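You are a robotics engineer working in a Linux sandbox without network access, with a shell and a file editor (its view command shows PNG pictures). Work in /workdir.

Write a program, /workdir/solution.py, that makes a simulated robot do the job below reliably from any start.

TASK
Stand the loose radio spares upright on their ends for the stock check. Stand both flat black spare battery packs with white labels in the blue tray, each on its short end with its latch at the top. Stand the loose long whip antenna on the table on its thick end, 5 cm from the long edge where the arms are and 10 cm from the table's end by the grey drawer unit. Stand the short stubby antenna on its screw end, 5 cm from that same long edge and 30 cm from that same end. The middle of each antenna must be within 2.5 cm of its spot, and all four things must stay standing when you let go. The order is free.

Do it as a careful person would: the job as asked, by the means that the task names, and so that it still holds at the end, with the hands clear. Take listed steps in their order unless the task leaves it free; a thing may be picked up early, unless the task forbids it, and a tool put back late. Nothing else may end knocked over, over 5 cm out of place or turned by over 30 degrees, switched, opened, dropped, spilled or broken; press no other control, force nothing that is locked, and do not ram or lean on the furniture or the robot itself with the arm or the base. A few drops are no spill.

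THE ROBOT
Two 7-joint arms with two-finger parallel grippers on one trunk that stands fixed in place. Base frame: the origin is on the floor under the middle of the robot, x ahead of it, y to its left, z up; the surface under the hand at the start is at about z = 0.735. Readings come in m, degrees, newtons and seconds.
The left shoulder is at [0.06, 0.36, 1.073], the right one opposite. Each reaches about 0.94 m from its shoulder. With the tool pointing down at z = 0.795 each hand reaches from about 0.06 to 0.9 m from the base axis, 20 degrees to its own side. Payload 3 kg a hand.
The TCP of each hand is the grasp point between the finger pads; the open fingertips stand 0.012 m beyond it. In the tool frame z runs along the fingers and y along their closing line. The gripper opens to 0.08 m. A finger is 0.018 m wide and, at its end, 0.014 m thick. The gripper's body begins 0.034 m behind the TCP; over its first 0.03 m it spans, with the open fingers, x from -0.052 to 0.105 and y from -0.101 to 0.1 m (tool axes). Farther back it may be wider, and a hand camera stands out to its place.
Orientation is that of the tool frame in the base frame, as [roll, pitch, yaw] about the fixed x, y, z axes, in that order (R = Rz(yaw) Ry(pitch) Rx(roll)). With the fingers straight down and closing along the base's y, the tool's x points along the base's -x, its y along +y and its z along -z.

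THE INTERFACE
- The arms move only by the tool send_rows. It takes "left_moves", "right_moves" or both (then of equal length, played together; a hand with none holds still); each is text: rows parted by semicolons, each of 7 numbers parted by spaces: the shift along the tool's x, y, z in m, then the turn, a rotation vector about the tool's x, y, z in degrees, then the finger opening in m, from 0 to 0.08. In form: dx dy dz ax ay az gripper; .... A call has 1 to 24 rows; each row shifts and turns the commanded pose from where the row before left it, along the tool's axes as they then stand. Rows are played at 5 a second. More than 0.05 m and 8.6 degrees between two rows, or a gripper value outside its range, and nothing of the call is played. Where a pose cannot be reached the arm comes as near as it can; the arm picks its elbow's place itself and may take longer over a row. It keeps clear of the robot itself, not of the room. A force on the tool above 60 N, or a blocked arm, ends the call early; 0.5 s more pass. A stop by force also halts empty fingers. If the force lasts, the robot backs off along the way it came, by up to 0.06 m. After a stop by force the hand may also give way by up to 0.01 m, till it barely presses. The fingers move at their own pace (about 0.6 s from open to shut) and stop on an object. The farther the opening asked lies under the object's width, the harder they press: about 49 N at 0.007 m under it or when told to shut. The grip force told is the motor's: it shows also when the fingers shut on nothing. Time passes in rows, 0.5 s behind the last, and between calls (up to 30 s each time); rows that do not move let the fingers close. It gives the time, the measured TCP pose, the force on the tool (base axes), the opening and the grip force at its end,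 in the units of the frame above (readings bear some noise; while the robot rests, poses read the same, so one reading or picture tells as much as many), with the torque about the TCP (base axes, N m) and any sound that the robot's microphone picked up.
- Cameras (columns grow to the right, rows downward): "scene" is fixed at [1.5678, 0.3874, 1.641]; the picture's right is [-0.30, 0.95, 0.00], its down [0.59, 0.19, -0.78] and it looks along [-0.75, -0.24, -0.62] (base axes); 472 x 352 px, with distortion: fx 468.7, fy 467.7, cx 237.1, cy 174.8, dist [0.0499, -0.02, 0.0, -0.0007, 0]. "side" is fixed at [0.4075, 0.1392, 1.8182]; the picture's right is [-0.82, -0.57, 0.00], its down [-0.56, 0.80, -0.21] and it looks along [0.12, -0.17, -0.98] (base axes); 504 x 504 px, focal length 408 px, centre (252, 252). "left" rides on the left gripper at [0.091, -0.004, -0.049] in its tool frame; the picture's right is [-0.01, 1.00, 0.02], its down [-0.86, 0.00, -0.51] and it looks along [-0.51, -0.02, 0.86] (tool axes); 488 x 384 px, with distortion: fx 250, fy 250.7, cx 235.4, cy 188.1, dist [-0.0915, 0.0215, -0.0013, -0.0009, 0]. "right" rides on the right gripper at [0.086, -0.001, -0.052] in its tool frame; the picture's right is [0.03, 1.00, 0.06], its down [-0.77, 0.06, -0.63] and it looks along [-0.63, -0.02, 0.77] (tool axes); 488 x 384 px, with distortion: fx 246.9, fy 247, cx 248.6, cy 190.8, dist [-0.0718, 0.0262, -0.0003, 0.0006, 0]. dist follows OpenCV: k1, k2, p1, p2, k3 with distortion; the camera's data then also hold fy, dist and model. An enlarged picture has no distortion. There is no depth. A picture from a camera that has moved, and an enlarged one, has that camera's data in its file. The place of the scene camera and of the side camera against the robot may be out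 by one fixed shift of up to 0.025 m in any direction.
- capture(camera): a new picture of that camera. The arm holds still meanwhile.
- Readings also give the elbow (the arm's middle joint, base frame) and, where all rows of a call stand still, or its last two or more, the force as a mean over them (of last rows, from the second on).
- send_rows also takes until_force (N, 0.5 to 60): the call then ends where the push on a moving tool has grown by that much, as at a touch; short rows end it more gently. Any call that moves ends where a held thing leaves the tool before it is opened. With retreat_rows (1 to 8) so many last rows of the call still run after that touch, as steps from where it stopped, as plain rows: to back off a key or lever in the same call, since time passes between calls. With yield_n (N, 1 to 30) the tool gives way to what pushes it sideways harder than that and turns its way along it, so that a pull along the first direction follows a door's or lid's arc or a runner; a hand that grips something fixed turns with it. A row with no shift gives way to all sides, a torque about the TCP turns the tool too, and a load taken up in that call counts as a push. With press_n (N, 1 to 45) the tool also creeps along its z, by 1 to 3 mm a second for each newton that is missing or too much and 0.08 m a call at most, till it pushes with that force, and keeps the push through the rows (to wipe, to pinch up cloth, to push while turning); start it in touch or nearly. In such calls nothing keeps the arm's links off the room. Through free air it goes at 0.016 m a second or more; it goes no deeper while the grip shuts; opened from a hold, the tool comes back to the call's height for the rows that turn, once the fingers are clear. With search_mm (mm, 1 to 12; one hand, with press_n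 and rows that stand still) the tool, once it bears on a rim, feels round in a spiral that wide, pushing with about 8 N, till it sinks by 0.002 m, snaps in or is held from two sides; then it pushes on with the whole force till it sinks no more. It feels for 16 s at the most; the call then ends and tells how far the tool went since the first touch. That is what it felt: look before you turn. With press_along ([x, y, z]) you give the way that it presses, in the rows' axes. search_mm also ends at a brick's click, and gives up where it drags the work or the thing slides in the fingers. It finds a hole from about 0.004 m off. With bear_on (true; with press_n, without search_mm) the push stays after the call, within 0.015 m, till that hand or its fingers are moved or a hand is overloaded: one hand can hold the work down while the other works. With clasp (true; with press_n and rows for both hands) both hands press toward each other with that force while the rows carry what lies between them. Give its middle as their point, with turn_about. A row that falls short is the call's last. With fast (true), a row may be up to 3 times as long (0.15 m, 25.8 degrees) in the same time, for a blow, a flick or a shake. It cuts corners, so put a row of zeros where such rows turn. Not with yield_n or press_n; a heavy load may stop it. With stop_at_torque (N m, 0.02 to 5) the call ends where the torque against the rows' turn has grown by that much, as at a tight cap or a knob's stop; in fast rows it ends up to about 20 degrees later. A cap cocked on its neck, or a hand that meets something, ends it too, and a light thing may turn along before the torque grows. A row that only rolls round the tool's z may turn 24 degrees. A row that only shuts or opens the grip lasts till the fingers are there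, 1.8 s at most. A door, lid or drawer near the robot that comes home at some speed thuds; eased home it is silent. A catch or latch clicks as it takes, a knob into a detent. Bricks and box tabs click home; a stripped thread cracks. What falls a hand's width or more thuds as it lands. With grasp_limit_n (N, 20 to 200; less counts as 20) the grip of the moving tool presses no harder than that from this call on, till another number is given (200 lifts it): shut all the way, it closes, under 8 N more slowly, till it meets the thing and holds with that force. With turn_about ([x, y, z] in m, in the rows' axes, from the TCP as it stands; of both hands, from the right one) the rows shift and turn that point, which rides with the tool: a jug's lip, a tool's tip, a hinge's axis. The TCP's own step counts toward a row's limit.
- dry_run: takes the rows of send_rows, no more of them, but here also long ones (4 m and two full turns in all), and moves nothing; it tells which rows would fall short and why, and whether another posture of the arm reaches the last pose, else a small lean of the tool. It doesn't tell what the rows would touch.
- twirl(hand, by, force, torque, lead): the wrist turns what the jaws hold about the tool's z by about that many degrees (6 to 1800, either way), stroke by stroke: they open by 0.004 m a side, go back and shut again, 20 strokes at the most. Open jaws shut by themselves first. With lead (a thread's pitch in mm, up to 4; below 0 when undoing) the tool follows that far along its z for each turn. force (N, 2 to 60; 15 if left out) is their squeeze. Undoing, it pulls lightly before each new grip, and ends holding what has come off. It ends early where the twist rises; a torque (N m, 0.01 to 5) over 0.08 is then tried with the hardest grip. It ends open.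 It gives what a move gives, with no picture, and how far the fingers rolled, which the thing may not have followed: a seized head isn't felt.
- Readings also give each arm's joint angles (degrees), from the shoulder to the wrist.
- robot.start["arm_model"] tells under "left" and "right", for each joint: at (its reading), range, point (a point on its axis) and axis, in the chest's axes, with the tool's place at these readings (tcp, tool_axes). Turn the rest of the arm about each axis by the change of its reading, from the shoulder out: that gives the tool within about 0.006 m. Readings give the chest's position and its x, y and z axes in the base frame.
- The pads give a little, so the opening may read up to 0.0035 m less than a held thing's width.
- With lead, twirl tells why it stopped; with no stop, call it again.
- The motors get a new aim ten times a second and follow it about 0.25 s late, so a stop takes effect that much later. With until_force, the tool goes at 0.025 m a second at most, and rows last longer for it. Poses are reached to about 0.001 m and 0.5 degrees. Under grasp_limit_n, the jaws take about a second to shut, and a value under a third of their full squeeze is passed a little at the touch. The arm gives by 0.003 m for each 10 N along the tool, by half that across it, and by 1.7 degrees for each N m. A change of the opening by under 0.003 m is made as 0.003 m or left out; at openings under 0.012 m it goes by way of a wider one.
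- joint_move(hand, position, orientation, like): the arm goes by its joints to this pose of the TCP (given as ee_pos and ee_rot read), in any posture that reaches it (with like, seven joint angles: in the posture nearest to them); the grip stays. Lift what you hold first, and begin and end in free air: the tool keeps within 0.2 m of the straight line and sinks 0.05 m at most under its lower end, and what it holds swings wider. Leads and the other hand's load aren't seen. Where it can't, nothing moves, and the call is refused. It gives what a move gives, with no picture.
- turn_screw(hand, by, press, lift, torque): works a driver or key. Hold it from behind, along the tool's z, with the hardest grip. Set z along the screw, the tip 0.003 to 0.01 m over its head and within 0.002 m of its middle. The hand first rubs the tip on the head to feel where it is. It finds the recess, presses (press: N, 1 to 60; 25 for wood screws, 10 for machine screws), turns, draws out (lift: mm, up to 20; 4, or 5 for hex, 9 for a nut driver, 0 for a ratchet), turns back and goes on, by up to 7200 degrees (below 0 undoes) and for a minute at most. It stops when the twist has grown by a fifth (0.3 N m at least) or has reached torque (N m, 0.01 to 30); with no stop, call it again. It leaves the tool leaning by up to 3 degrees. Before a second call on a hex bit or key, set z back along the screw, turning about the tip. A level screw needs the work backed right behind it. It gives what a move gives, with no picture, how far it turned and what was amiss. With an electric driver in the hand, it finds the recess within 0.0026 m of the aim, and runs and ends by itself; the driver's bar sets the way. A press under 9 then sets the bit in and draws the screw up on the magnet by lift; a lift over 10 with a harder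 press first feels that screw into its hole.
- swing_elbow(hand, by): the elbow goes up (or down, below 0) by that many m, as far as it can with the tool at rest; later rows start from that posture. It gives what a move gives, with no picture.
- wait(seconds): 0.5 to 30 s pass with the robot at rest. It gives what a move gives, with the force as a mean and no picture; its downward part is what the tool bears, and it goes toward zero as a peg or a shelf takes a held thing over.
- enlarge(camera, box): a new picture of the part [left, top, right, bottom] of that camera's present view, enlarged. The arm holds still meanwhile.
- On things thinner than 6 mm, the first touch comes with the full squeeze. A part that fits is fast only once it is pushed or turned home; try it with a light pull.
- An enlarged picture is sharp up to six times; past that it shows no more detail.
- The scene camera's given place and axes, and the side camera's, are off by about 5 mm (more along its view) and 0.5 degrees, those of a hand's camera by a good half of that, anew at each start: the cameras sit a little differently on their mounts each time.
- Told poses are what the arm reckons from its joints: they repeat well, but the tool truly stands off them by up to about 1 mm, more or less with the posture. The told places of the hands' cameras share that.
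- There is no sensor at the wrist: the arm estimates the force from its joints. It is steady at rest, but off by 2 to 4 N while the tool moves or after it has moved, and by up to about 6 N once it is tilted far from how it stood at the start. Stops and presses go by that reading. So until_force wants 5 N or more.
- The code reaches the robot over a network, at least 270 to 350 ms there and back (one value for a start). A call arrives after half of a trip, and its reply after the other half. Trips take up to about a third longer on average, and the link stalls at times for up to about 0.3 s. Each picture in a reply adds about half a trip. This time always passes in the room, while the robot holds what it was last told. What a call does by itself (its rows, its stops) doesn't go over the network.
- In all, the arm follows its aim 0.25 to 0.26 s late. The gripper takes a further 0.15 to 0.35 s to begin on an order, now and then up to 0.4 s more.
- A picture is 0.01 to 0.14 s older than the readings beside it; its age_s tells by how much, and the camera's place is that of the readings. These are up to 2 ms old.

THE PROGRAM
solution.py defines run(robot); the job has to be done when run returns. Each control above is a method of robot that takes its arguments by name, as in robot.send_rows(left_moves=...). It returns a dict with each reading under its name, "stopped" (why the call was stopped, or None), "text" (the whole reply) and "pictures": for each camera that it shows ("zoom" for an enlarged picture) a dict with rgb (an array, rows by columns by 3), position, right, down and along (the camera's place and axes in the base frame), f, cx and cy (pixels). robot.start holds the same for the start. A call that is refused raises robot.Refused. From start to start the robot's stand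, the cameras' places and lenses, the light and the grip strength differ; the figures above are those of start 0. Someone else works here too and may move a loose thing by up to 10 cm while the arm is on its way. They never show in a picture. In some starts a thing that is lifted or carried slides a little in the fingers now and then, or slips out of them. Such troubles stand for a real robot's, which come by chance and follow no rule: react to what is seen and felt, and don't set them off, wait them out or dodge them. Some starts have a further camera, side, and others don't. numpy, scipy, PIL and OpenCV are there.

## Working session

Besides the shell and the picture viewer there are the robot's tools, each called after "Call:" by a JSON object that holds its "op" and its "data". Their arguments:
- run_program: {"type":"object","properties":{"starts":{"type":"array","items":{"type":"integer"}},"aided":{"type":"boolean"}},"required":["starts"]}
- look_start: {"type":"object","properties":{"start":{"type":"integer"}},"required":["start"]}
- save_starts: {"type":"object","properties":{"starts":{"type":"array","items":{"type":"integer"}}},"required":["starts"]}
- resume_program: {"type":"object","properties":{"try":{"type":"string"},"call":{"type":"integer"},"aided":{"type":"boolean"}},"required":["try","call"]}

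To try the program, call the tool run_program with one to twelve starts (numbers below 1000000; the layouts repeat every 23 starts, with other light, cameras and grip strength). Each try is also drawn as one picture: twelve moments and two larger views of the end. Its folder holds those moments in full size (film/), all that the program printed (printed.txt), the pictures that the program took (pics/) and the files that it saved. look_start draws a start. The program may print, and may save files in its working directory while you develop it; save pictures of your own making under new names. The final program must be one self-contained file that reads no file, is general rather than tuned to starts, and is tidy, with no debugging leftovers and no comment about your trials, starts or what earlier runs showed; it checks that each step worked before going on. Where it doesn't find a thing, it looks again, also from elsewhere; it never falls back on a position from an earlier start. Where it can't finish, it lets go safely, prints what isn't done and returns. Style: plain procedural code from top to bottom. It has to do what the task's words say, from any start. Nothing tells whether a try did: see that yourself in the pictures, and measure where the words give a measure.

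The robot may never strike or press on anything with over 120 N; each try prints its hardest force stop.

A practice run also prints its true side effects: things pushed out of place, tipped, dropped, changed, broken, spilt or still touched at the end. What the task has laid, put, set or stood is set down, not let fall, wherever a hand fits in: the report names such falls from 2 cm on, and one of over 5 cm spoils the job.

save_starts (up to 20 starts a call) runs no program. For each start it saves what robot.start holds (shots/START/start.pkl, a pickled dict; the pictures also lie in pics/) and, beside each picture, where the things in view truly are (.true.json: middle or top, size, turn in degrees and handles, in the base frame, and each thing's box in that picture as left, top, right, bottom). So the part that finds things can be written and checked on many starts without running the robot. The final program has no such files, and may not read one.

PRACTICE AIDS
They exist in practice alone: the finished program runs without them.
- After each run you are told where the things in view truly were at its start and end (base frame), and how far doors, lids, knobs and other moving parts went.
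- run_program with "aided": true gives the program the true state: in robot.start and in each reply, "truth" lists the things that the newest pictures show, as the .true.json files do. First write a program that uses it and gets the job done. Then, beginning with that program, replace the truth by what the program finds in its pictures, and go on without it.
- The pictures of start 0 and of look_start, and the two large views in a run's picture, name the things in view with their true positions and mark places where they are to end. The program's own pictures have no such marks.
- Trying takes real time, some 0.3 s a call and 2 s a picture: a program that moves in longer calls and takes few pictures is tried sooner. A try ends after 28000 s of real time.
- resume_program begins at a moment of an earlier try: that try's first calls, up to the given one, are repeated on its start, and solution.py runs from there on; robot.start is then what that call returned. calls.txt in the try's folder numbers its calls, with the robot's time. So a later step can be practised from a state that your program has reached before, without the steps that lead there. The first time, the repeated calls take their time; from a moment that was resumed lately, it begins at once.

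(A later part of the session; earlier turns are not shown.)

Call:
{"op": "run_program", "data": {"starts": [0], "aided": true}}

```text
start 0: the program ran to its end; ended at 8 s after 11 calls; force stops 0; side effects: none; picture: runs/003_start0/film.png
truly, at the start (base frame, m): whip antenna middle [0.469, -0.227, 0.741], turned -49.0 degrees; long table front strip top [0.819, 0.162, 0.735], turned -139.0 degrees; stubby antenna middle [0.613, -0.135, 0.742], turned -139.0 degrees; spare battery middle [0.771, 0.005, 0.742], turned -139.0 degrees; spares tray floor top [0.842, 0.242, 0.738], turned -49.0 degrees; spare battery middle [0.702, -0.069, 0.742], turned -139.0 degrees; desk charger middle [0.698, -0.247, 0.767], turned -139.0 degrees; charger lead plug middle [0.678, -0.38, 0.741], turned -136.0 degrees; spares tray middle [0.842, 0.242, 0.747], turned -49.0 degrees; spare battery three latch middle [0.73, -0.101, 0.737], turned to -0.0 degrees (shut 0.0, open 25.0); charger lead plug middle [0.814, -0.219, 0.804], turned -139.0 degrees; spare battery one latch middle [0.798, -0.027, 0.737], turned to -0.0 degrees (shut 0.0, open 25.0); desk charger middle [0.796, -0.161, 0.767], turned -139.0 degrees; erase key middle [0.875, -0.018, 0.768], slid to -0.0 (shut 0.0, open 0.002); radio twenty-one emergency button middle [0.72, -0.558, 0.877], slid to -0.0 (shut 0.0, open 0.002); load key middle [0.91, 0.012, 0.768], slid to -0.0 (shut 0.0, open 0.002)
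truly, at the end (base frame, m): whip antenna middle [0.469, -0.227, 0.741], turned -49.0 degrees; long table front strip top [0.819, 0.162, 0.735], turned -139.0 degrees; stubby antenna middle [0.613, -0.135, 0.742], turned -139.0 degrees; spare battery middle [0.771, 0.005, 0.742], turned -139.0 degrees; spares tray floor top [0.842, 0.242, 0.738], turned -49.0 degrees; spare battery middle [0.702, -0.069, 0.742], turned -139.0 degrees; desk charger middle [0.698, -0.247, 0.767], turned -139.0 degrees; charger lead plug middle [0.678, -0.38, 0.741], turned -136.0 degrees; spares tray middle [0.842, 0.242, 0.747], turned -49.0 degrees; spare battery three latch middle [0.73, -0.101, 0.737], turned to -0.0 degrees (shut 0.0, open 25.0); charger lead plug middle [0.814, -0.219, 0.804], turned -139.0 degrees; spare battery one latch middle [0.798, -0.027, 0.737], turned to -0.0 degrees (shut 0.0, open 25.0); desk charger middle [0.796, -0.161, 0.767], turned -139.0 degrees; erase key middle [0.875, -0.018, 0.768], slid to -0.0 (shut 0.0, open 0.002); radio twenty-one emergency button middle [0.72, -0.558, 0.877], slid to -0.0 (shut 0.0, open 0.002); load key middle [0.91, 0.012, 0.768], slid to -0.0 (shut 0.0, open 0.002)
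truly, parts that move: spare battery three latch turns from 0 (shut) to 25 (open) degrees: -0 at the start, -0 to -0 on the way, -0 at the end; spare battery one latch turns from 0 (shut) to 25 (open) degrees: -0 at the start, -0 to -0 on the way, -0 at the end; erase key slides from 0 (shut) to 2 (open) mm: -0 at the start, -0 to -0 on the way, -0 at the end; radio twenty-one emergency button slides from 0 (shut) to 2 (open) mm: -0 at the start, -0 to -0 on the way, -0 at the end; load key slides from 0 (shut) to 2 (open) mm: -0 at the start, -0 to -0 on the way, -0 at the end
position': [-0.0001, -0.0001, 1.073], 'chest axes': [[1.0, 0.0, 0.0], [0.0, 1.0, 0.0], [0.0, 0.0, 1.0]], 'truth': [{'name': 'whip antenna', 'centre': [0.469, -0.227, 0.741], 'size': [0.016, 0.016, 0.221], 'yaw': -49.0, 'tilt': 91, 'foot_top_z': [0.728, 0.754]}, {'name': 'long table front strip', 'top': [0.819, 0.162, 0.735], 'size': [1.28, 0.24], 'yaw': -139.0}, {'name': 'stubby antenna', 'centre': [0.613, -0.135, 0.742], 'size': [0.016, 0.016, 0.097], 'yaw': -139.0, 'tilt': 91, 'foot_top_z': [0.733, 0.752]}, {'name': 'spare battery', 'centre': [0.771, 0.005, 0.742], 'size': [0.059, 0.015, 0.074], 'yaw': -139.0, 'tilt': 90, 'foot_top_z': [0.735, 0.75]}, {'name': 'spares tray floor', 'top': [0.842, 0.242, 0.738], 'size': [0.154, 0.264], 'yaw': -49.0}, {'name': 'spare battery', 'centre': [0.702, -0.069, 0.742], 'size': [0.059, 0.015, 0.074], 'yaw': -139.0, 'tilt': 90, 'foot_top_z': [0.735, 0.75]}, {'name': 'desk charger', 'centre': [0.698, -0.247, 0.767], 'size': [0.099, 0.158, 0.064], 'yaw': -139.0, 'tilt': 0, 'foot_top_z': [0.735, 0.799]}, {'name': 'charger lead plug', 'centre': [0.678, -0.38, 0.741], 'size': [0.012, 0.011, 0.024], 'yaw': -136.0, 'tilt': 90, 'foot_top_z': [0.735, 0.746]}, {'name':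 'spares tray', 'centre': [0.842, 0.242, 0.747], 'size': [0.17, 0.28, 0.025], 'yaw': -49.0, 'tilt': 0, 'foot_top_z': [0.735, 0.76]}, {'name': 'spare battery three latch', 'centre': [0.73, -0.101, 0.737], 'moves': 'turns', 'axis': [-0.75, -0.66, 0.0], 'pivot': [0.725, -0.095, 0.737], 'now': -0.0, 'shut_open': [0.0, 25.0]}, {'name': 'charger lead plug', 'centre': [0.814, -0.219, 0.804], 'size': [0.012, 0.011, 0.024], 'yaw': -139.0, 'tilt': 0, 'foot_top_z': [0.792, 0.816]}, {'name': 'spare battery one latch', 'centre': [0.798, -0.027, 0.737], 'moves': 'turns', 'axis': [-0.75, -0.66, 0.0], 'pivot': [0.794, -0.022, 0.737], 'now': -0.0, 'shut_open': [0.0, 25.0]}, {'name': 'desk charger', 'centre': [0.796, -0.161, 0.767], 'size': [0.099, 0.158, 0.064], 'yaw': -139.0, 'tilt': 0, 'foot_top_z': [0.735, 0.799]}, {'name': 'erase key', 'centre': [0.875, -0.018, 0.768], 'moves': 'slides', 'axis': [0.17, -0.19, -0.97], 'now': -0.0, 'shut_open': [0.0, 0.002]}, {'name': 'radio twenty-one emergency button', 'centre': [0.72, -0.558, 0.877], 'moves': 'slides', 'axis': [0.0, 0.0, -1.0], 'now': -0.0, 'shut_open': [0.0, 0.002]}, {'name': 'load key', 'centre': [0.91, 0.012, 0.768], 'moves': 'slides', 'axis': [0.17, -0.19, -0.97], 'now': -0.0, 'shut_open': [0.0, 0.002]}], 'pictures': {}}
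```

```bash
cd /workdir; ls runs/003_start0 runs/003_start0/*/; cat runs/003_start0/calls.txt; cut -c1-700 runs/003_start0/printed.txt | head -70
```

```text
runs/003_start0:
calls.txt
film
film.png
pics
printed.txt
solution.py

runs/003_start0/film/:
00_0s.png
01_0s.png
02_0s.png
03_6s.png
04_6s.png
05_6s.png
06_6s.png
07_6s.png
08_6s.png
09_8s.png
10_8s.png
11_8s.png

runs/003_start0/pics/:
000_left.json
000_left.png
000_right.json
000_right.png
000_scene.json
000_scene.png
000_side.json
000_side.png
001_zoom.json
001_zoom.png
002_zoom.json
002_zoom.png
003_zoom.json
003_zoom.png
004_zoom.json
004_zoom.png
005_zoom.json
005_zoom.png
006_zoom.json
006_zoom.png
007_zoom.json
007_zoom.png
010_zoom.json
010_zoom.png
1 0.2 s enlarge
2 0.9 s enlarge
3 1.5 s enlarge
4 2.0 s enlarge
5 2.5 s enlarge
6 3.1 s enlarge
7 3.7 s enlarge
8 5.6 s send_rows
9 5.9 s enlarge
10 6.4 s dry_run
11 7.8 s wait
['Refused', 'start']
3.90 times; it has an f, cx and cy of its own
{'position': array([1.5678, 0.3874, 1.641 ]), 'right': array([-0.3047,  0.9524,  0.    ]), 'down': array([ 0.593 ,  0.1897, -0.7825]), 'along': array([-0.7453, -0.2385, -0.6226]), 'f': 1828.6, 'cx': 10.7, 'cy': 447.3, 'age_s': 0.107, 'rgb': (351, 472, 3)}
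{'position': array([0.4075, 0.1392, 1.8182]), 'right': array([-0.8182, -0.575 ,  0.    ]), 'down': array([-0.5619,  0.7996, -0.212 ]), 'along': array([ 0.1219, -0.1734, -0.9773]), 'f': 1871.7, 'cx': 467.3, 'cy': 444.4, 'age_s': 0.121, 'rgb': (504, 504, 3)}
{'position': array([ 0.3801, -0.243 ,  1.0148]), 'right': array([-0.0311,  0.9978, -0.0595]), 'down': array([0.7733, 0.0617, 0.6311]), 'along': array([ 0.6334, -0.0264, -0.7735]), 'f': 1300.7, 'cx': -218.4, 'cy': 142.8, 'age_s': 0.113, 'rgb': (385, 488, 3)}
{'position': array([1.5678, 0.3874, 1.641 ]), 'right': array([-0.3047,  0.9524,  0.    ]), 'down': array([ 0.593 ,  0.1897, -0.7825]), 'along': array([-0.7453, -0.2385, -0.6226]), 'f': 469.3, 'cx': 236.7, 'cy': 174.1, 'age_s': 0.106, 'rgb': (351, 472, 3)}
t: 5.6
left_ee_pos: [0.6045, 0.2, 0.9787]
left_ee_rot: [-179.9, 0.0, 107.7]
left_force: [0.7, -0.8, 1.1]
left_moment: [0.28, 0.07, 0.02]
left_width: 0.08
left_grasp_force: 0.1
left_joint angles: [5.9, 9.6, 10.8, 120.8, -2.4, 49.8, -54.2]
left_elbow: [0.1909, 0.3311, 1.371]
right_ee_pos: [0.465, -0.2434, 0.962]
right_ee_rot: [180.0, 0.0, 179.9]
right_force: [0.1, 0.0, 0.4]
right_moment: [0.05, 0.06, 0.19]
right_width: 0.08
right_grasp_force: 0.0
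right_joint angles: [7.9, -12.0, 8.4, 149.9, 2.7, 42.0, 14.1]
right_elbow: [0.0721, -0.346, 1.3992]
left joints allow a turn about the tool's z of: [160.0, -170.0]
chest position: [0.0, 0.0, 1.073]
chest axes: [[1.0, 0.0, -0.0001], [0.0, 1.0, -0.0001], [0.0001, 0.0001, 1.0]] [] ['stopped', 'text', 't', 'left_ee_pos', 'left_ee_rot', 'left_force', 'left_moment', 'left_width', 'left_grasp_force', 'left_joint angles', 'left_elbow', 'right_ee_pos', 'right_ee_rot', 'right_force', 'right_moment', 'right_width', 'right_grasp_force', 'right_joint angles', 'right_elbow', "left joints allow a turn about the tool's z of", 'chest position', 'chest axes', 'truth', 'pictures']
{'stopped': None, 'text': 'left hand would fall short: row 1 (row 1: the arm is stretched; short by 0.172 m and 0.0 degrees; no clear posture reaches the last pose from here)', 'left hand would fall short': 'row 1 (row 1: the arm is stretched; short by 0.172 m and 0.0 degrees; no clear posture reaches the last pose from here)', 'truth': [{'name': 'whip antenna', 'centre': [0.469, -0.227, 0.741], 'size': [0.016, 0.016, 0.221], 'yaw': -49.0, 'tilt': 91, 'foot_top_z': [0.728, 0.754]}, {'name': 'long table front strip', 'top': [0.819, 0.162, 0.735], 'size': [1.28, 0.24], 'yaw': -139.0}, {'name': 'stubby antenna', 'centre': [0.613, -0.135, 0.742], 'size': [0.016, 0.016, 0.097], 'yaw': -139.0, 'ti
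{'stopped': None, 'text': 't: 7.8\nleft_ee_pos: [0.6041, 0.2003, 0.9785]\nleft_ee_rot: [-179.9, 0.0, 108.1]\nleft_force: [1.2, -1.9, 1.6]\nleft_mean force: [1.24, -1.9, 1.58]\nleft_moment: [0.37, 0.21, 0.13]\nleft_width: 0.08\nleft_grasp_force: 0.1\nleft_joint angles: [5.9, 9.6, 10.8, 120.9, -2.3, 49.8, -53.9]\nleft_elbow: [0.19, 0.331, 1.3711]\nright_ee_pos: [0.465, -0.2434, 0.962]\nright_ee_rot: [180.0, 0.0, 179.9]\nright_force: [0.2, -0.2, 0.4]\nright_mean force: [0.1, -0.13, 0.34]\nright_moment: [0.08, 0.07, 0.2]\nright_width: 0.08\nright_grasp_force: 0.1\nright_joint angles: [7.9, -12.0, 8.4, 149.9, 2.7, 42.0, 14.1]\nright_elbow: [0.0721, -0.346, 1.3992]\nchest position: [-0.0001, -0.00
```

```bash
cd /workdir; cat > dev/tile.py <<'E'
import sys,cv2,numpy as np,os
out=sys.argv[1];n=int(sys.argv[2]);fs=sys.argv[3:]
sc=float(os.environ.get('SC',1))
ims=[cv2.imread(f) for f in fs]
if sc!=1: ims=[cv2.resize(i,None,fx=sc,fy=sc,interpolation=cv2.INTER_AREA if sc<1 else cv2.INTER_CUBIC) for i in ims]
H=max(i.shape[0] for i in ims);W=max(i.shape[1] for i in ims)
o=np.zeros((H*((len(ims)+n-1)//n),W*min(n,len(ims)),3),np.uint8)
for k,im in enumerate(ims):
    cv2.putText(im,os.path.basename(fs[k])[:-4],(3,12),0,0.45,(0,255,0),1)
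    o[k//n*H:k//n*H+im.shape[0],k%n*W:k%n*W+im.shape[1]]=im
cv2.imwrite(out,o)
E
P=runs/003_start0/pics; python3 dev/tile.py dev/t.png 3 $P/001_zoom.png $P/010_zoom.png $P/002_zoom.png $P/003_zoom.png $P/004_zoom.png $P/005_zoom.png
```

```text
(no output)
```

View /workdir/dev/t.png

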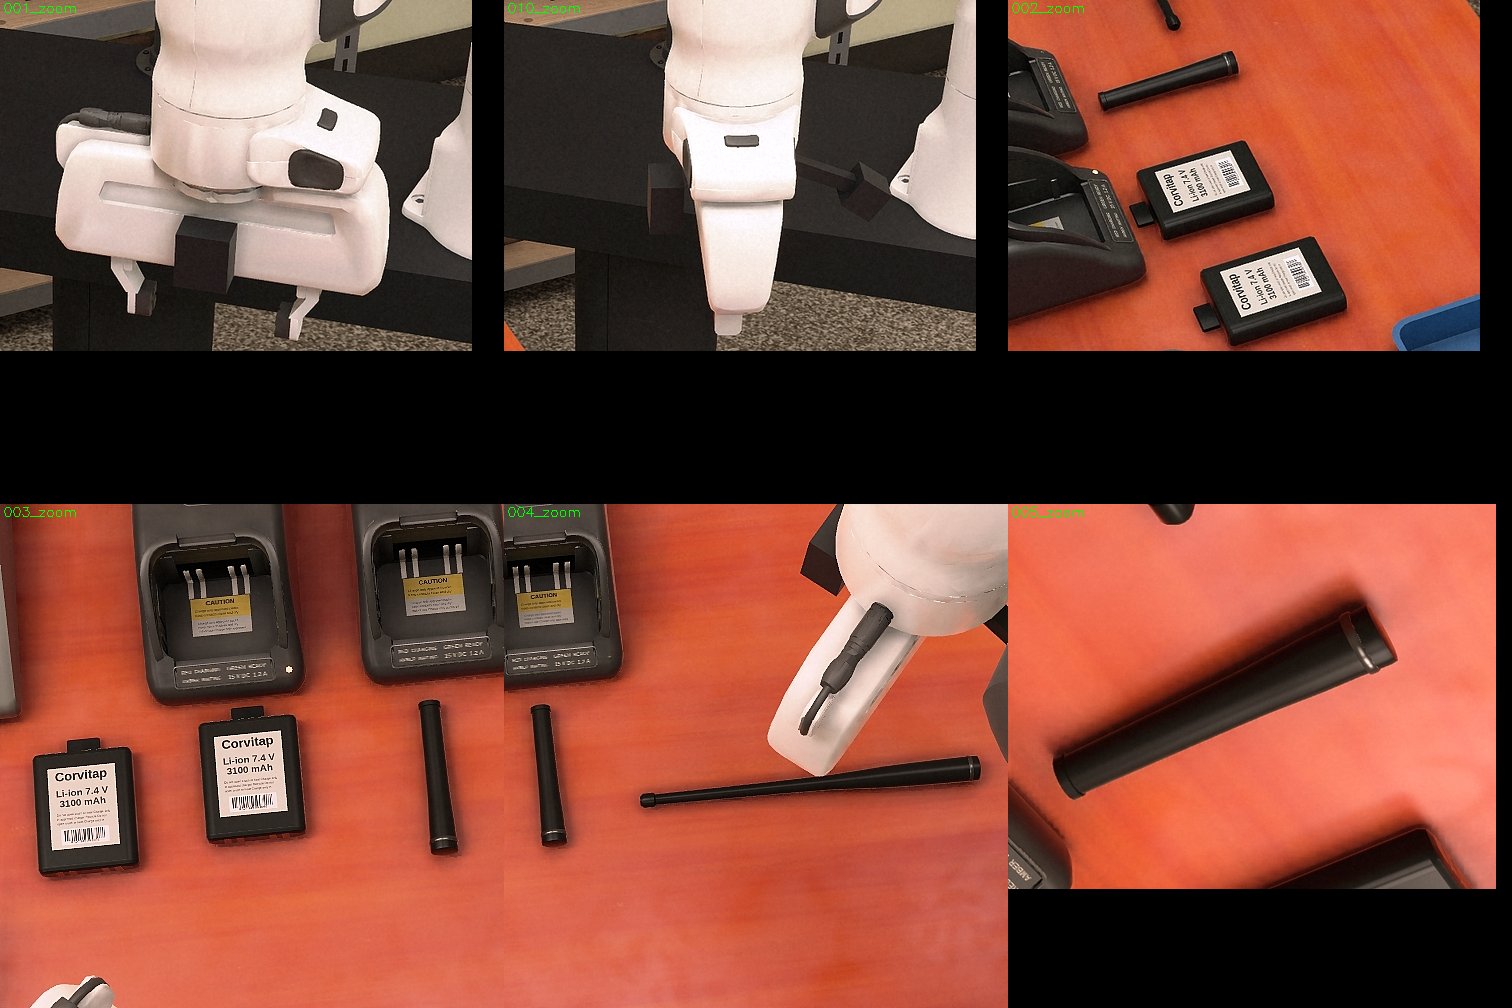

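```bash
cd /workdir; cat > solution.py <<'E'
import numpy as np, pickle
from scipy.spatial.transform import Rotation as Rot
def proj(c,P):
    d=np.asarray(P)-c['position'];z=d@c['along']
    return np.array([c['cx']+c['f']*(d@c['right'])/z,c['cy']+c['f']*(d@c['down'])/z])
def run(robot):
    out=[]
    c=robot.start['pictures']['side']
    robot.joint_move(hand='right',position=[0.3,-0.5,1.1],orientation=[180,0,180])
    for x,z in (([0,1,0],[1,0,0]),([0,0,-1],[1,0,0]),([0,0,1],[1,0,0])):
        x=np.array(x,float);z=np.array(z,float);R=np.c_[x,np.cross(z,x),z]
        R=Rot.from_euler('z',-35,degrees=True).as_matrix()@R
        p=np.array([0.56,0.03,1.1])
        try:
            r=robot.joint_move(hand='left',position=list(p),orientation=list(Rot.from_matrix(R).as_euler('xyz',degrees=True)))
        except robot.Refused as e:
            print('refused',e);continue
        print(r['t'],r['left_joint angles'],r['left_ee_rot'],r['left_force'])
        u=proj(c,p-0.08*R[:,2])
        zz=robot.enlarge(camera='side',box=[int(u[0]-80),int(u[1]-80),int(u[0]+80),int(u[1]+80)])
        s=robot.start['pictures']['scene'];
        out.append((r,zz['pictures']['zoom'],robot.capture(camera='scene')['pictures']['scene'],robot.capture(camera='side')['pictures']['side']))
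    s=robot.start['pictures']['scene']
    p=np.array([0.65,0.1,0.95]);y=(s['position']-p);y/=np.linalg.norm(y)
    x=np.cross(y,[0,0,-1.]);x/=np.linalg.norm(x);R=np.c_[x,y,np.cross(x,y)]
    for R in (R,R@Rot.from_euler('z',-90,degrees=True).as_matrix()):
        r=robot.joint_move(hand='left',position=list(p),orientation=list(Rot.from_matrix(R).as_euler('xyz',degrees=True)))
        print(r['t'],r['left_joint angles'],r['left_ee_rot'],r['left_force'])
        u=proj(s,p-0.07*R[:,2])
        zz=robot.enlarge(camera='scene',box=[int(u[0]-60),int(u[1]-45),int(u[0]+60),int(u[1]+45)])
        out.append((r,zz['pictures']['zoom'],None,None))
    pickle.dump(out,open('geo.pkl','wb'))
E
```

```text
(no output)
```

Call:
{"op": "run_program", "data": {"starts": [0]}}

```text
start 0: the program ran to its end; ended at 9 s after 8 calls; force stops 0; side effects: none; picture: runs/004_start0/film.png
truly, at the start (base frame, m): whip antenna middle [0.469, -0.227, 0.741], turned -49.0 degrees; long table front strip top [0.819, 0.162, 0.735], turned -139.0 degrees; stubby antenna middle [0.613, -0.135, 0.742], turned -139.0 degrees; spare battery middle [0.771, 0.005, 0.742], turned -139.0 degrees; spares tray floor top [0.842, 0.242, 0.738], turned -49.0 degrees; spare battery middle [0.702, -0.069, 0.742], turned -139.0 degrees; desk charger middle [0.698, -0.247, 0.767], turned -139.0 degrees; charger lead plug middle [0.678, -0.38, 0.741], turned -136.0 degrees; spares tray middle [0.842, 0.242, 0.747], turned -49.0 degrees; spare battery three latch middle [0.73, -0.101, 0.737], turned to -0.0 degrees (shut 0.0, open 25.0); charger lead plug middle [0.814, -0.219, 0.804], turned -139.0 degrees; spare battery one latch middle [0.798, -0.027, 0.737], turned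 to -0.0 degrees (shut 0.0, open 25.0); desk charger middle [0.796, -0.161, 0.767], turned -139.0 degrees; erase key middle [0.875, -0.018, 0.768], slid to -0.0 (shut 0.0, open 0.002); radio twenty-one emergency button middle [0.72, -0.558, 0.877], slid to -0.0 (shut 0.0, open 0.002); load key middle [0.91, 0.012, 0.768], slid to -0.0 (shut 0.0, open 0.002)
truly, at the end (base frame, m): whip antenna middle [0.469, -0.227, 0.741], turned -49.0 degrees; long table front strip top [0.819, 0.162, 0.735], turned -139.0 degrees; stubby antenna middle [0.613, -0.135, 0.742], turned -139.0 degrees; spare battery middle [0.771, 0.005, 0.742], turned -139.0 degrees; spares tray floor top [0.842, 0.242, 0.738], turned -49.0 degrees; spare battery middle [0.702, -0.069, 0.742], turned -139.0 degrees; spare battery one latch middle [0.798, -0.027, 0.737], turned to -0.0 degrees (shut 0.0, open 25.0); spare battery three latch middle [0.73, -0.101, 0.737], turned to -0.0 degrees (shut 0.0, open 25.0); erase key middle [0.875, -0.018, 0.768], slid to -0.0 (shut 0.0, open 0.002); spares tray middle [0.842, 0.242, 0.747], turned -49.0 degrees; load key middle [0.91, 0.012, 0.768], slid to -0.0 (shut 0.0, open 0.002); read key middle [0.944, 0.042, 0.768], slid to -0.0 (shut 0.0, open 0.002); desk charger middle [0.796, -0.161, 0.767], turned -139.0 degrees; charger lead plug middle [0.814, -0.219, 0.804], turned -139.0 degrees; programming dock middle [0.954, -0.039, 0.758], turned -139.0 degrees; desk charger middle [0.698, -0.247, 0.767], turned -139.0 degrees
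truly, parts that move: spare battery three latch turns from 0 (shut) to 25 (open) degrees: -0 at the start, -0 to -0 on the way, -0 at the end; spare battery one latch turns from 0 (shut) to 25 (open) degrees: -0 at the start, -0 to -0 on the way, -0 at the end; erase key slides from 0 (shut) to 2 (open) mm: -0 at the start, -0 to -0 on the way, -0 at the end; radio twenty-one emergency button slides from 0 (shut) to 2 (open) mm: -0 at the start, -0 to -0 on the way, -0 at the end; load key slides from 0 (shut) to 2 (open) mm: -0 at the start, -0 to -0 on the way, -0 at the end; read key slides from 0 (shut) to 2 (open) mm: -0 at the start, -0 to -0 on the way, -0 at the end
refused it found no way there; nothing moved
<frozen runpy>:88: UserWarning: Gimbal lock detected. Setting third angle to zero since it is not possible to uniquely determine all angles.
refused it found no way there; nothing moved
refused it found no way there; nothing moved
5.7 [54.6, 20.7, -31.1, 120.8, -43.6, 20.4, -6.6] [144.4, -0.1, 107.4] [1.7, -0.6, 1.0]
8.6 [84.7, 34.7, -59.6, 123.8, 5.0, 13.9, 49.5] [180.0, 35.7, -162.3] [2.8, 0.9, 0.0]
```

```bash
cd /workdir; cat > dev/geo.py <<'E'
import pickle,numpy as np,cv2
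from scipy.spatial.transform import Rotation as Rot
out=pickle.load(open('runs/004_start0/geo.pkl','rb'))
def proj(c,P):
    d=np.asarray(P)-c['position'];z=d@c['along']
    return np.array([c['cx']+c['f']*(d@c['right'])/z,c['cy']+c['f']*(d@c['down'])/z])
ims=[]
for k,(r,c,_,_) in enumerate(out):
    R=Rot.from_euler('xyz',r['left_ee_rot'],degrees=True).as_matrix();p=np.array(r['left_ee_pos'])
    im=(255*(c['rgb'][:,:,::-1]/255.)**0.55).astype(np.uint8);im=cv2.resize(im,None,fx=2,fy=2,interpolation=cv2.INTER_CUBIC)
    for a in np.arange(-0.12,0.121,0.02):
        for z in np.arange(-0.2,0.021,0.02):
            u=proj(c,p+R[:,k]*a+R[:,2]*z)*2
            cv2.circle(im,(int(u[0]),int(u[1])),2,(0,0,255) if abs(a)<1e-6 or abs(z)<1e-6 or abs(z+0.1)<1e-6 else (0,255,0),-1)
    u=proj(c,p+R[:,k]*0.1)*2;cv2.putText(im,'+',(int(u[0]),int(u[1])),0,1,(0,255,255),2)
    ims.append(im)
cv2.imwrite('dev/t.png',np.hstack(ims))
E
ls runs/004_start0; python3 dev/geo.py
python3 - <<'E'
import pickle,numpy as np
from scipy.spatial.transform import Rotation as Rot
A=[]
for i in range(40):
    d=pickle.load(open(f'/workdir/shots/{i}/start.pkl','rb'))
    for h in('left','right'):
        R=Rot.from_euler('xyz',d[h+'_ee_rot'],degrees=True).as_matrix();p=np.array(d[h+'_ee_pos']);c=d['pictures'][h]
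        A.append([*(R.T@(c['position']-p)),*(R.T@c['along']),*(R.T@c['right']),c['f'],*c['rgb'].shape[:2],*d[h+'_joint angles'],*d['pictures']['scene']['rgb'].shape[:2],d['pictures']['scene']['f'],d['chest position'][2]])
A=np.array(A);np.set_printoptions(suppress=True,precision=3,linewidth=200)
print(A.min(0));print(A.max(0));print(A.mean(0))
E
```

```text
calls.txt
film
film.png
geo.pkl
pics
printed.txt
solution.py
[  0.083  -0.007  -0.055  -0.633  -0.07    0.773  -0.107   0.994  -0.095 220.4   384.    488.    -27.9   -42.5   -22.4   101.6   -17.7    34.4   -29.    352.    472.    292.7     1.073]
[  0.095   0.006  -0.046  -0.49    0.07    0.87    0.104   1.      0.107 308.3   384.    488.     40.8    26.8     8.8   164.1     3.5    60.4    46.4   352.    472.    492.7     1.073]
[  0.089  -0.     -0.051  -0.558  -0.007   0.827  -0.008   0.998   0.003 259.864 384.    488.     10.234  -1.099   4.414 132.165  -0.066  48.915  14.63  352.    472.    410.718   1.073]
```

View /workdir/dev/t.png

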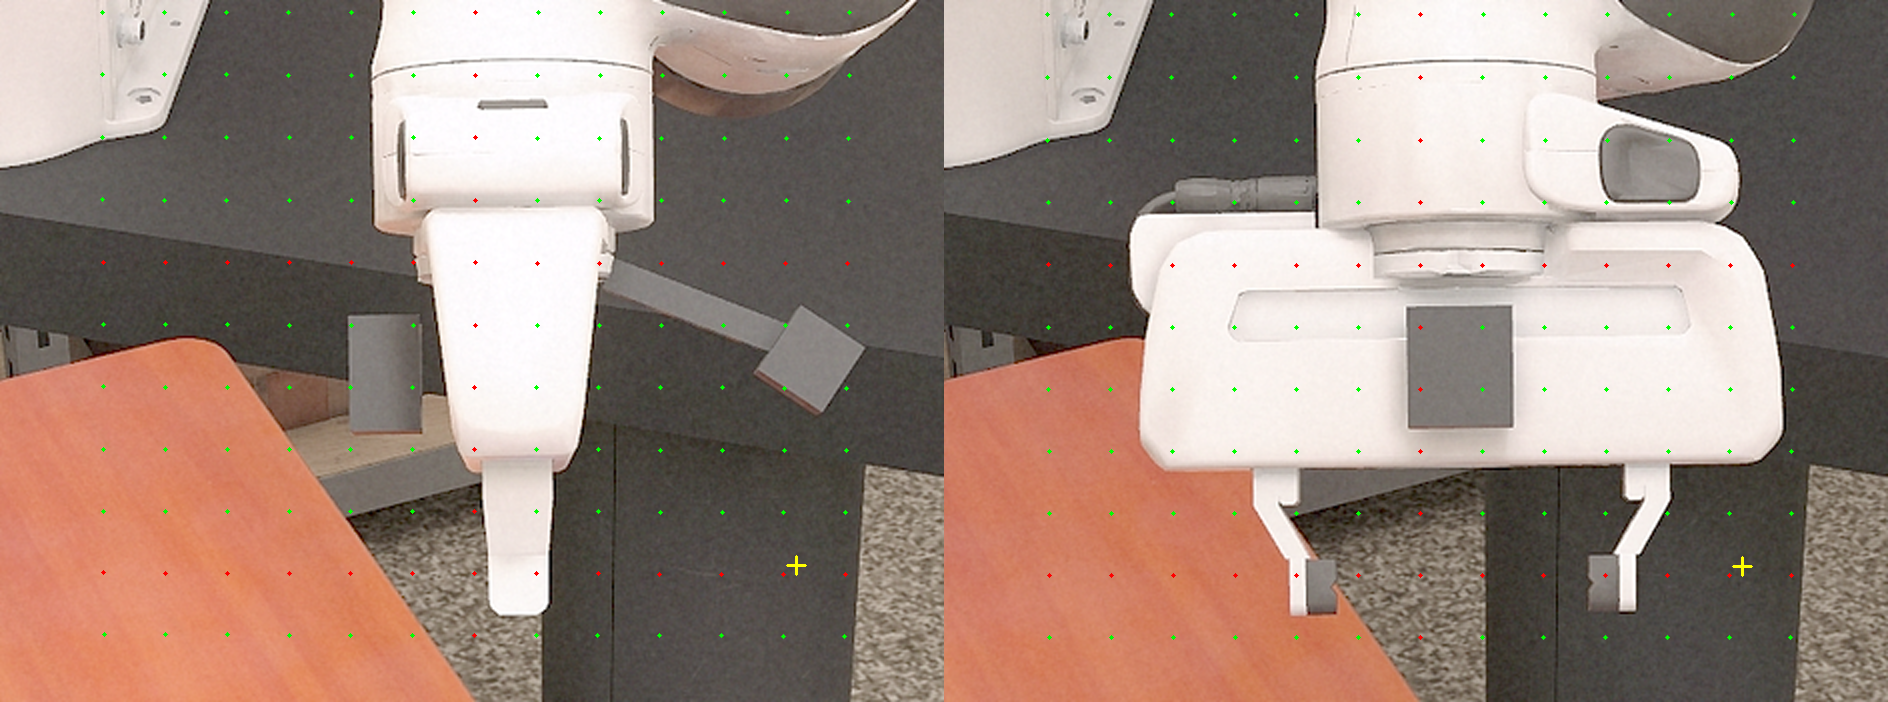

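```bash
cd /workdir; cat > dev/kin.py <<'E'
import numpy as np
import cv2
from scipy import ndimage
from scipy.optimize import least_squares
from scipy.spatial.transform import Rotation

HANDS = ("left", "right")
UP = np.array([0.0, 0.0, 1.0])


def unit(v):
    v = np.asarray(v, float)
    return v / np.linalg.norm(v, axis=-1, keepdims=True)


def turn(axis, degrees):
    return Rotation.from_rotvec(unit(axis) * np.radians(degrees)).as_matrix()


def read_arm(start, hand):
    model = start["arm_model"][hand]
    chest, axes = np.array(start["chest position"]), np.array(start["chest axes"])
    axis = unit(np.array(model["axis"]) @ axes)
    low, high = np.radians(model["range"]).T
    return {"at": np.radians(model["at"]), "low": low, "high": high, "axis": axis,
            "cross": np.array([np.cross(np.eye(3), a) for a in axis]),
            "point": np.array(model["point"]) @ axes + chest,
            "tcp": np.array(model["tcp"]) @ axes + chest,
            "tool": Rotation.from_matrix((np.array(model["tool_axes"]) @ axes).T).as_matrix()}


def forward(arm, q):
    """Tool places, tool axes, joint points and joint axes for rows of joint angles."""
    n = len(q)
    rot, shift = np.tile(np.eye(3), (n, 1, 1)), np.zeros((n, 3))
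    points, axes = np.empty((n, 7, 3)), np.empty((n, 7, 3))
    for j in range(7):
        angle, k = (q[:, j] - arm["at"][j])[:, None, None], arm["cross"][j]
        points[:, j], axes[:, j] = rot @ arm["point"][j] + shift, rot @ arm["axis"][j]
        rot = rot @ (np.eye(3) + np.sin(angle) * k + (1 - np.cos(angle)) * (k @ k))
        shift = points[:, j] - rot @ arm["point"][j]
    return rot @ arm["tcp"] + shift, rot @ arm["tool"], points, axes


def inverse(arm, q, pos, rot, rounds):
    """The postures nearest to q that reach the poses, and which of them really do."""
    q = q.copy()
    for i in range(rounds + 1):
        p, r, points, axes = forward(arm, q)
        twist = Rotation.from_matrix(rot @ r.transpose(0, 2, 1)).as_rotvec()
        error = np.concatenate([pos - p, 0.3 * twist], 1)
        if i == rounds:
            return q, np.linalg.norm(error, axis=1) < 0.001
        jac = np.concatenate([np.cross(axes, p[:, None] - points), 0.3 * axes], 2)
        step = (jac @ np.linalg.solve(jac.transpose(0, 2, 1) @ jac + 1e-4 * np.eye(6), error[..., None]))[..., 0]
        step /= np.maximum(1, np.abs(step).max(1, keepdims=True) / 0.5)
        q = np.clip(q + step, arm["low"], arm["high"])
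E
cat dev/kin.py > solution.py; cat >> solution.py <<'E'
import pickle
def run(robot):
    arms={h:read_arm(robot.start,h) for h in HANDS}
    log=[]
    r=robot.start
    def rec(tag,r,h): log.append((tag,h,r['t'],r[h+'_joint angles'],r[h+'_ee_pos'],r[h+'_ee_rot'],r[h+'_force'],r['stopped']))
    for h in HANDS:
        s=1 if h=='left' else -1
        rec('s',r,h)
        seq=[('0 0 -0.03 0 0 0',4),(f'0 {s*0.03} 0 0 0 0',4),('0 0 0 0 0 0',10),('0 0 0 0 -7.5 0',4),('0 0 0 0 -7.5 0',4),('0 0 0 0 7.5 0',8),('0 0 0 0 7.5 0',4),('0 0 0 0 -7.5 0',4),('0 0 0 7.5 0 0',4),('0 0 0 -7.5 0 0',4),('0 0 0 -7.5 0 0',4),('0 0 0 7.5 0 0',4),('0 0 0 0 0 7.5',12),('0 0 0 0 7.5 0',6),('0 0 0 0 -7.5 0',6),('0 0 0 0 -7.5 0',6),('0 0 0 0 0 0',10),('0 0 0 0 1.875 0',24),('0 0 0 0 0 -7.5',12)]
        for row,n in seq:
            r=robot.send_rows(**{h+'_moves':';'.join([row+' 0.08']*n)});rec(row,r,h)
        q=np.radians([r[h+'_joint angles']])
        for dq in ([0.3,0,-0.3,0,0,0,0],[0.05,0,0,0,0,0,0],[-0.6,-0.3,0.1,0,0.5,0.3,-1.5]):
            q=q+dq;p,R,_,_=forward(arms[h],q)
            r=robot.joint_move(hand=h,position=list(p[0]),orientation=list(Rotation.from_matrix(R[0]).as_euler('xyz',degrees=True)),like=list(np.degrees(q[0])))
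            rec('J '+str(np.degrees(q[0]).round(1))+str(p[0].round(4)),r,h)
            r=robot.send_rows(**{h+'_moves':';'.join(['0 0 -0.002 0 0 0 0.08']*10)});rec('up',r,h)
    pickle.dump(log,open('log.pkl','wb'))
E
```

```text
(no output)
```

Call:
{"op": "run_program", "data": {"starts": [0], "aided": true}}

```text
start 0: the program ran to its end; ended at 114 s after 50 calls; force stops 0; side effects: none; picture: runs/005_start0/film.png
truly, at the start (base frame, m): whip antenna middle [0.469, -0.227, 0.741], turned -49.0 degrees; long table front strip top [0.819, 0.162, 0.735], turned -139.0 degrees; stubby antenna middle [0.613, -0.135, 0.742], turned -139.0 degrees; spare battery middle [0.771, 0.005, 0.742], turned -139.0 degrees; spares tray floor top [0.842, 0.242, 0.738], turned -49.0 degrees; spare battery middle [0.702, -0.069, 0.742], turned -139.0 degrees; desk charger middle [0.698, -0.247, 0.767], turned -139.0 degrees; charger lead plug middle [0.678, -0.38, 0.741], turned -136.0 degrees; spares tray middle [0.842, 0.242, 0.747], turned -49.0 degrees; spare battery three latch middle [0.73, -0.101, 0.737], turned to -0.0 degrees (shut 0.0, open 25.0); charger lead plug middle [0.814, -0.219, 0.804], turned -139.0 degrees; spare battery one latch middle [0.798, -0.027, 0.737], turned to -0.0 degrees (shut 0.0, open 25.0); desk charger middle [0.796, -0.161, 0.767], turned -139.0 degrees; erase key middle [0.875, -0.018, 0.768], slid to -0.0 (shut 0.0, open 0.002); radio twenty-one emergency button middle [0.72, -0.558, 0.877], slid to -0.0 (shut 0.0, open 0.002); load key middle [0.91, 0.012, 0.768], slid to -0.0 (shut 0.0, open 0.002)
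truly, at the end (base frame, m): whip antenna middle [0.469, -0.227, 0.741], turned -49.0 degrees; long table front strip top [0.819, 0.162, 0.735], turned -139.0 degrees; stubby antenna middle [0.613, -0.135, 0.742], turned -139.0 degrees; spare battery middle [0.771, 0.005, 0.742], turned -139.0 degrees; spares tray floor top [0.842, 0.242, 0.738], turned -49.0 degrees; spare battery middle [0.702, -0.069, 0.742], turned -139.0 degrees; radio twenty-one volume knob middle [0.695, -0.594, 0.883], turned to 0.0 degrees (shut 0.0, open 240.0); whip antenna middle [0.74, -0.558, 0.987], turned -139.0 degrees; radio twenty-one channel knob middle [0.713, -0.575, 0.885], turned to 0.0 degrees (shut 0.0, open 200.0); radio twenty-one emergency button middle [0.72, -0.558, 0.877], slid to -0.0 (shut 0.0, open 0.002); radio twenty-one talk button middle [0.697, -0.592, 0.818], slid to -0.0 (shut 0.0, open 0.002); radio middle [0.721, -0.581, 0.805], turned -139.0 degrees; radio battery middle [0.738, -0.59, 0.777], turned -139.0 degrees
truly, parts that move: spare battery three latch turns from 0 (shut) to 25 (open) degrees: -0 at the start, -0 to -0 on the way, -0 at the end; spare battery one latch turns from 0 (shut) to 25 (open) degrees: -0 at the start, -0 to -0 on the way, -0 at the end; erase key slides from 0 (shut) to 2 (open) mm: -0 at the start, -0 to -0 on the way, -0 at the end; radio twenty-one emergency button slides from 0 (shut) to 2 (open) mm: -0 at the start, -0 to -0 on the way, -0 at the end; load key slides from 0 (shut) to 2 (open) mm: -0 at the start, -0 to -0 on the way, -0 at the end; radio twenty-one channel knob turns from 0 (shut) to 200 (open) degrees: 0 at the start, 0 to 0 on the way, 0 at the end; radio twenty-one volume knob turns from 0 (shut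) to 240 (open) degrees: 0 at the start, 0 to 0 on the way, 0 at the end; radio twenty-one talk button slides from 0 (shut) to 2 (open) mm: -0 at the start, -0 to -0 on the way, -0 at the end
```

```bash
cd /workdir; cat > dev/an1.py <<'E'
import sys;sys.path.insert(0,'dev')
from kin import *
import pickle,glob
np.set_printoptions(suppress=True,precision=1,linewidth=200)
st=pickle.load(open('shots/0/start.pkl','rb'));arms={h:read_arm(st,h) for h in HANDS}
log=pickle.load(open(sorted(glob.glob('runs/*/log.pkl'))[-1],'rb'))
for a,b in zip(log,log[1:]):
    if b[0]=='s':continue
    arm=arms[b[1]];q0=np.radians([a[3]]);q1=np.radians([b[3]])
    p0,R0,_,_=forward(arm,q0);p1,R1,_,_=forward(arm,q1);q=q0
    w=Rotation.from_matrix(R1[0]@R0[0].T).as_rotvec()
    for t in np.linspace(0,1,13)[1:]:
        q,ok=inverse(arm,q,p0+(p1-p0)*t,Rotation.from_rotvec(w*t).as_matrix()@R0,5)
    print(b[1][0],b[0],'dt%.1f'%(b[2]-a[2]),np.array(b[3]),'dev',np.degrees(q1-q)[0][[0,2,4]],'fk %.1f'%(1000*np.linalg.norm(p1[0]-b[4])),b[6],b[7] or '')
E
python3 dev/an1.py
```

```text
l 0 0 -0.03 0 0 0 dt1.6 [ 11.    2.2   5.4 111.6  -0.2  66.1  16.5] dev [-0.  0. -0.] fk 0.6 [1.8, 0.0, 0.3] 
l 0 0.03 0 0 0 0 dt1.6 [  4.7  -1.5  -0.6 116.1   0.1  65.3   4. ] dev [-0.1  0.1  0. ] fk 0.8 [2.5, -1.3, 2.2] 
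l 0 0 0 0 0 0 dt3.0 [  4.8  -1.4  -0.6 116.1   0.   65.3   4.2] dev [ 0.1 -0.1 -0. ] fk 0.5 [2.6, -1.3, 2.7] 
l 0 0 0 0 -7.5 0 dt1.8 [  3.5 -12.9   0.7 139.9  -5.5  23.2   8.7] dev [-0.2  0.2  0.1] fk 0.7 [3.6, 2.0, 0.8] 
l 0 0 0 0 -7.5 0 dt1.7 [-47.7 -12.8  48.8 153.3 -10.5 -25.3  18. ] dev [-0.9  0.6 -0.8] fk 0.3 [3.0, 1.2, -1.2] 
l 0 0 0 0 7.5 0 dt2.8 [ 15.   -1.5 -10.8 116.2   0.   65.3   4.1] dev [-6.8  6.7  0.2] fk 0.5 [1.5, 0.0, 1.0] 
l 0 0 0 0 7.5 0 dt1.6 [ 12.7  18.9 -11.   86.9   4.3 104.2   1.2] dev [-0.2  0.3 -0.1] fk 0.8 [0.8, -0.1, 1.5] 
l 0 0 0 0 -7.5 0 dt1.7 [ 14.6  -1.5 -10.4 116.3  -0.3  65.3   4.5] dev [-0.3  0.3  0. ] fk 0.4 [1.8, -0.4, 0.7] 
l 0 0 0 7.5 0 0 dt1.7 [ 10.4  -0.1 -15.4 116.6  32.1  69.7 -17.9] dev [-0.2  0.2  0. ] fk 0.8 [1.3, 0.4, 0.1] 
l 0 0 0 -7.5 0 0 dt1.6 [ 14.2  -1.7  -9.9 116.4  -0.4  64.9   4.3] dev [-0.2  0.2  0. ] fk 1.1 [2.2, 0.8, 0.9] 
l 0 0 0 -7.5 0 0 dt1.7 [ 18.4   2.4  -4.9 112.9 -30.1  74.9  24.2] dev [-0.3  0.3 -0. ] fk 1.0 [2.8, 1.1, 1.6] 
l 0 0 0 7.5 0 0 dt1.7 [ 13.5  -1.5  -9.3 116.1  -0.1  65.3   4.1] dev [-0.2  0.2  0. ] fk 0.5 [1.1, -0.1, -1.2] 
l 0 0 0 0 0 7.5 dt3.3 [ 13.7  -1.4  -9.4 116.   -0.4  65.6 -85.8] dev [-0.8  0.8  0. ] fk 0.6 [1.4, 0.0, 0.6] 
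l 0 0 0 0 7.5 0 dt2.1 [ 20.6   5.8  -2.6 111.4 -42.6  82.4 -58.3] dev [-0.4  0.4 -0. ] fk 0.2 [3.2, -1.1, 0.5] 
l 0 0 0 0 -7.5 0 dt2.1 [ 12.5  -1.5  -8.3 116.2  -0.3  65.2 -85.9] dev [-0.4  0.4  0. ] fk 0.9 [1.9, 0.2, 1.6] 
l 0 0 0 0 -7.5 0 dt2.2 [   5.7    2.6  -15.5  116.1   46.3   76.9 -117.4] dev [-0.3  0.3 -0. ] fk 0.7 [1.6, 1.3, 0.4] 
l 0 0 0 0 0 0 dt3.0 [   5.7    2.6  -15.5  116.1   46.2   76.8 -117.4] dev [-0.  0. -0.] fk 0.1 [1.5, 1.3, 0.7] 
l 0 0 0 0 1.875 0 dt5.7 [ 12.   -1.5  -7.7 116.1  -0.3  65.5 -85.5] dev [-0.5  0.5  0. ] fk 0.7 [1.7, 0.2, 0.8] 
l 0 0 0 0 0 -7.5 dt3.3 [ 10.4  -1.5  -6.2 116.2  -0.2  65.2   4.4] dev [-0.6  0.6  0. ] fk 0.4 [1.9, -0.5, 2.2] 
l J [ 27.6  -1.5 -23.4 116.2  -0.2  65.2   4.4][0.6045 0.3206 1.0976] dt1.4 [ 10.4  -1.5  -6.2 116.3  -0.1  65.1   4.2] dev [-0.  0.  0.] fk 0.7 [1.7, -1.2, 1.5] 
l up dt2.9 [ 10.3  -2.3  -6.2 114.4   0.3  67.7   3.9] dev [-0.1  0.1  0. ] fk 0.9 [2.8, 0.9, -0.3] 
l J [ 30.5  -1.5 -23.4 116.2  -0.2  65.2   4.4][0.6018 0.2934 1.0976] dt1.6 [ 11.6  -1.5  -4.7 116.4   0.4  65.    4. ] dev [-0.1  0.1  0. ] fk 0.5 [1.3, 1.0, -1.3] 
l up dt2.8 [ 11.6  -2.2  -4.6 114.2   0.3  67.9   4.1] dev [-0.  0.  0.] fk 0.6 [1.8, -0.2, 0.6] 
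l J [ -3.9 -18.7 -17.7 116.2  28.4  82.4 -81.5][0.519  0.4527 1.2484] dt3.1 [ -3.1 -18.8 -18.3 116.1  28.2  82.3 -81.4] dev [-15.3  12.3   4.9] fk 0.9 [4.0, 1.1, 0.3] 
l up dt2.9 [ -3.4 -18.5 -19.2 113.4  27.8  85.  -81.1] dev [ 0.1 -0.1 -0. ] fk 0.5 [1.2, 0.8, 0.6] 
r 0 0 -0.03 0 0 0 dt1.7 [  8.  -22.6   7.4 140.4   3.3  62.   13.4] dev [-0.  0.  0.] fk 0.2 [0.1, 0.0, -3.1] 
r 0 -0.03 0 0 0 0 dt1.6 [  1.9 -25.5  -2.3 143.1  -0.9  62.4   0.3] dev [-0.  0.  0.] fk 0.3 [1.8, -0.3, 0.0] 
r 0 0 0 0 0 0 dt2.9 [  1.9 -25.5  -2.2 143.1  -1.   62.4   0.4] dev [-0.  0.  0.] fk 0.1 [1.7, -0.6, 0.0] 
r 0 0 0 0 -7.5 0 dt1.7 [  1.2 -39.4  -2.1 164.3  -2.   25.2   0.8] dev [-0.  0.  0.] fk 0.4 [4.2, -0.2, -1.5] 
r 0 0 0 0 -7.5 0 dt2.2 [-38.7 -34.   20.7 173.8 -48.8 -32.7  43.3] dev [-37.6  21.2 -46.1] fk 0.6 [4.2, -0.1, -1.3] 
r 0 0 0 0 7.5 0 dt2.1 [ -52.9  -29.1   32.   145.3 -123.4  -32.8  118.8] dev [-1.6  1.1  1.4] fk 0.4 [2.8, -0.2, 0.1] 
r 0 0 0 0 7.5 0 dt1.0 [ -52.9  -29.1   32.   145.4 -123.3  -32.7  118.6] dev [-0.1  0.   0.1] fk 0.8 [2.7, -0.7, -0.7] 
r 0 0 0 0 -7.5 0 dt2.1 [-38.7 -33.2  20.2 173.7 -49.4 -32.6  42.9] dev [ 1.2 -0.9  0.8] fk 0.7 [2.8, -0.8, -0.2] 
r 0 0 0 7.5 0 0 dt1.0 [-38.7 -33.2  20.2 173.7 -49.4 -32.6  42.9] dev [0. 0. 0.] fk 0.2 [3.2, -0.2, 0.1] 
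r 0 0 0 -7.5 0 0 dt2.2 [ 40.3 -26.2 -72.8 157.3 -96.2 -33.2  51.6] dev [ 11.4 -10.3  -4. ] fk 0.9 [2.2, -2.0, -1.5] 
r 0 0 0 -7.5 0 0 dt1.7 [  71.9  -61.6  -88.3  133.4 -163.6  -32.5  110.7] dev [  0.2   7.9 -24.3] fk 0.4 [3.1, -3.2, -1.6] 
r 0 0 0 7.5 0 0 dt1.9 [  46.6  -46.1  -68.4  151.6 -141.4   -8.3   99.8] dev [-0.9 -3.3 14.4] fk 0.4 [3.7, -2.7, -0.3] 
r 0 0 0 0 0 7.5 dt3.0 [  47.4  -62.   -77.2  163.2 -100.9    6.5  118.9] dev [ 0.4 -0.5  0.5] fk 0.6 [1.0, -3.4, -0.6] 
r 0 0 0 0 7.5 0 dt1.1 [  47.3  -61.9  -77.2  163.3 -100.8    6.4  118.7] dev [-0.  0. -0.] fk 0.3 [1.1, -3.1, -0.6] 
r 0 0 0 0 -7.5 0 dt1.1 [  47.3  -61.9  -77.2  163.3 -100.8    6.4  118.7] dev [0. 0. 0.] fk 0.3 [0.9, -3.1, -0.7] 
r 0 0 0 0 -7.5 0 dt1.1 [  47.3  -61.9  -77.2  163.3 -100.8    6.4  118.7] dev [0. 0. 0.] fk 0.3 [1.0, -3.1, -0.7] 
r 0 0 0 0 0 0 dt2.9 [  47.3  -61.9  -77.2  163.3 -100.8    6.4  118.7] dev [0. 0. 0.] fk 0.3 [1.0, -3.0, -0.7] 
r 0 0 0 0 1.875 0 dt5.7 [  47.3  -61.9  -77.2  163.3 -100.8    6.4  118.7] dev [0. 0. 0.] fk 0.3 [0.8, -3.2, -0.7] 
r 0 0 0 0 0 -7.5 dt3.3 [  45.8  -47.4  -71.6  155.4 -125.    -6.9   62.1] dev [-0.3 -1.   5.9] fk 0.3 [2.8, 1.5, -0.4] 
r J [  63.   -47.4  -88.8  155.4 -125.    -6.9   62.1][ 0.4594 -0.3208  1.0087] dt1.6 [  62.9  -47.5  -89.   155.6 -124.    -6.8   60.9] dev [-0.1 -0.2  1.4] fk 0.4 [2.8, -3.4, -0.3] 
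r up dt2.9 [  56.4  -42.7  -84.6  156.8 -122.8  -12.4   61.4] dev [-0.  -0.   0.4] fk 0.6 [4.4, -1.9, -2.0] 
r J [  65.9  -47.4  -88.8  155.4 -125.    -6.9   62.1][ 0.4569 -0.3009  1.0087] dt1.3 [  65.6  -47.9  -88.9  156.1 -122.7   -6.2   59.4] dev [-0.1 -0.1  0.7] fk 0.4 [3.9, -1.8, -0.1] 
r up dt2.9 [  58.9  -42.9  -84.7  157.3 -121.4  -12.1   59.8] dev [-0.1 -0.   0.4] fk 0.4 [2.6, -2.0, -0.7] 
r J [ 31.5 -64.6 -83.1 155.4 -96.4  10.3 -23.8][ 0.4563 -0.5804  1.0752] dt3.0 [ 31.3 -62.2 -83.  155.2 -96.4   8.1 -22.6] dev [-1.8 -4.9 48.6] fk 0.7 [2.2, -1.5, -1.5] 
r up dt2.9 [ 25.7 -63.8 -79.9 159.  -87.1   9.  -31.9] dev [-0.1  0.   0.1] fk 0.3 [2.5, -2.3, -0.3] 
```

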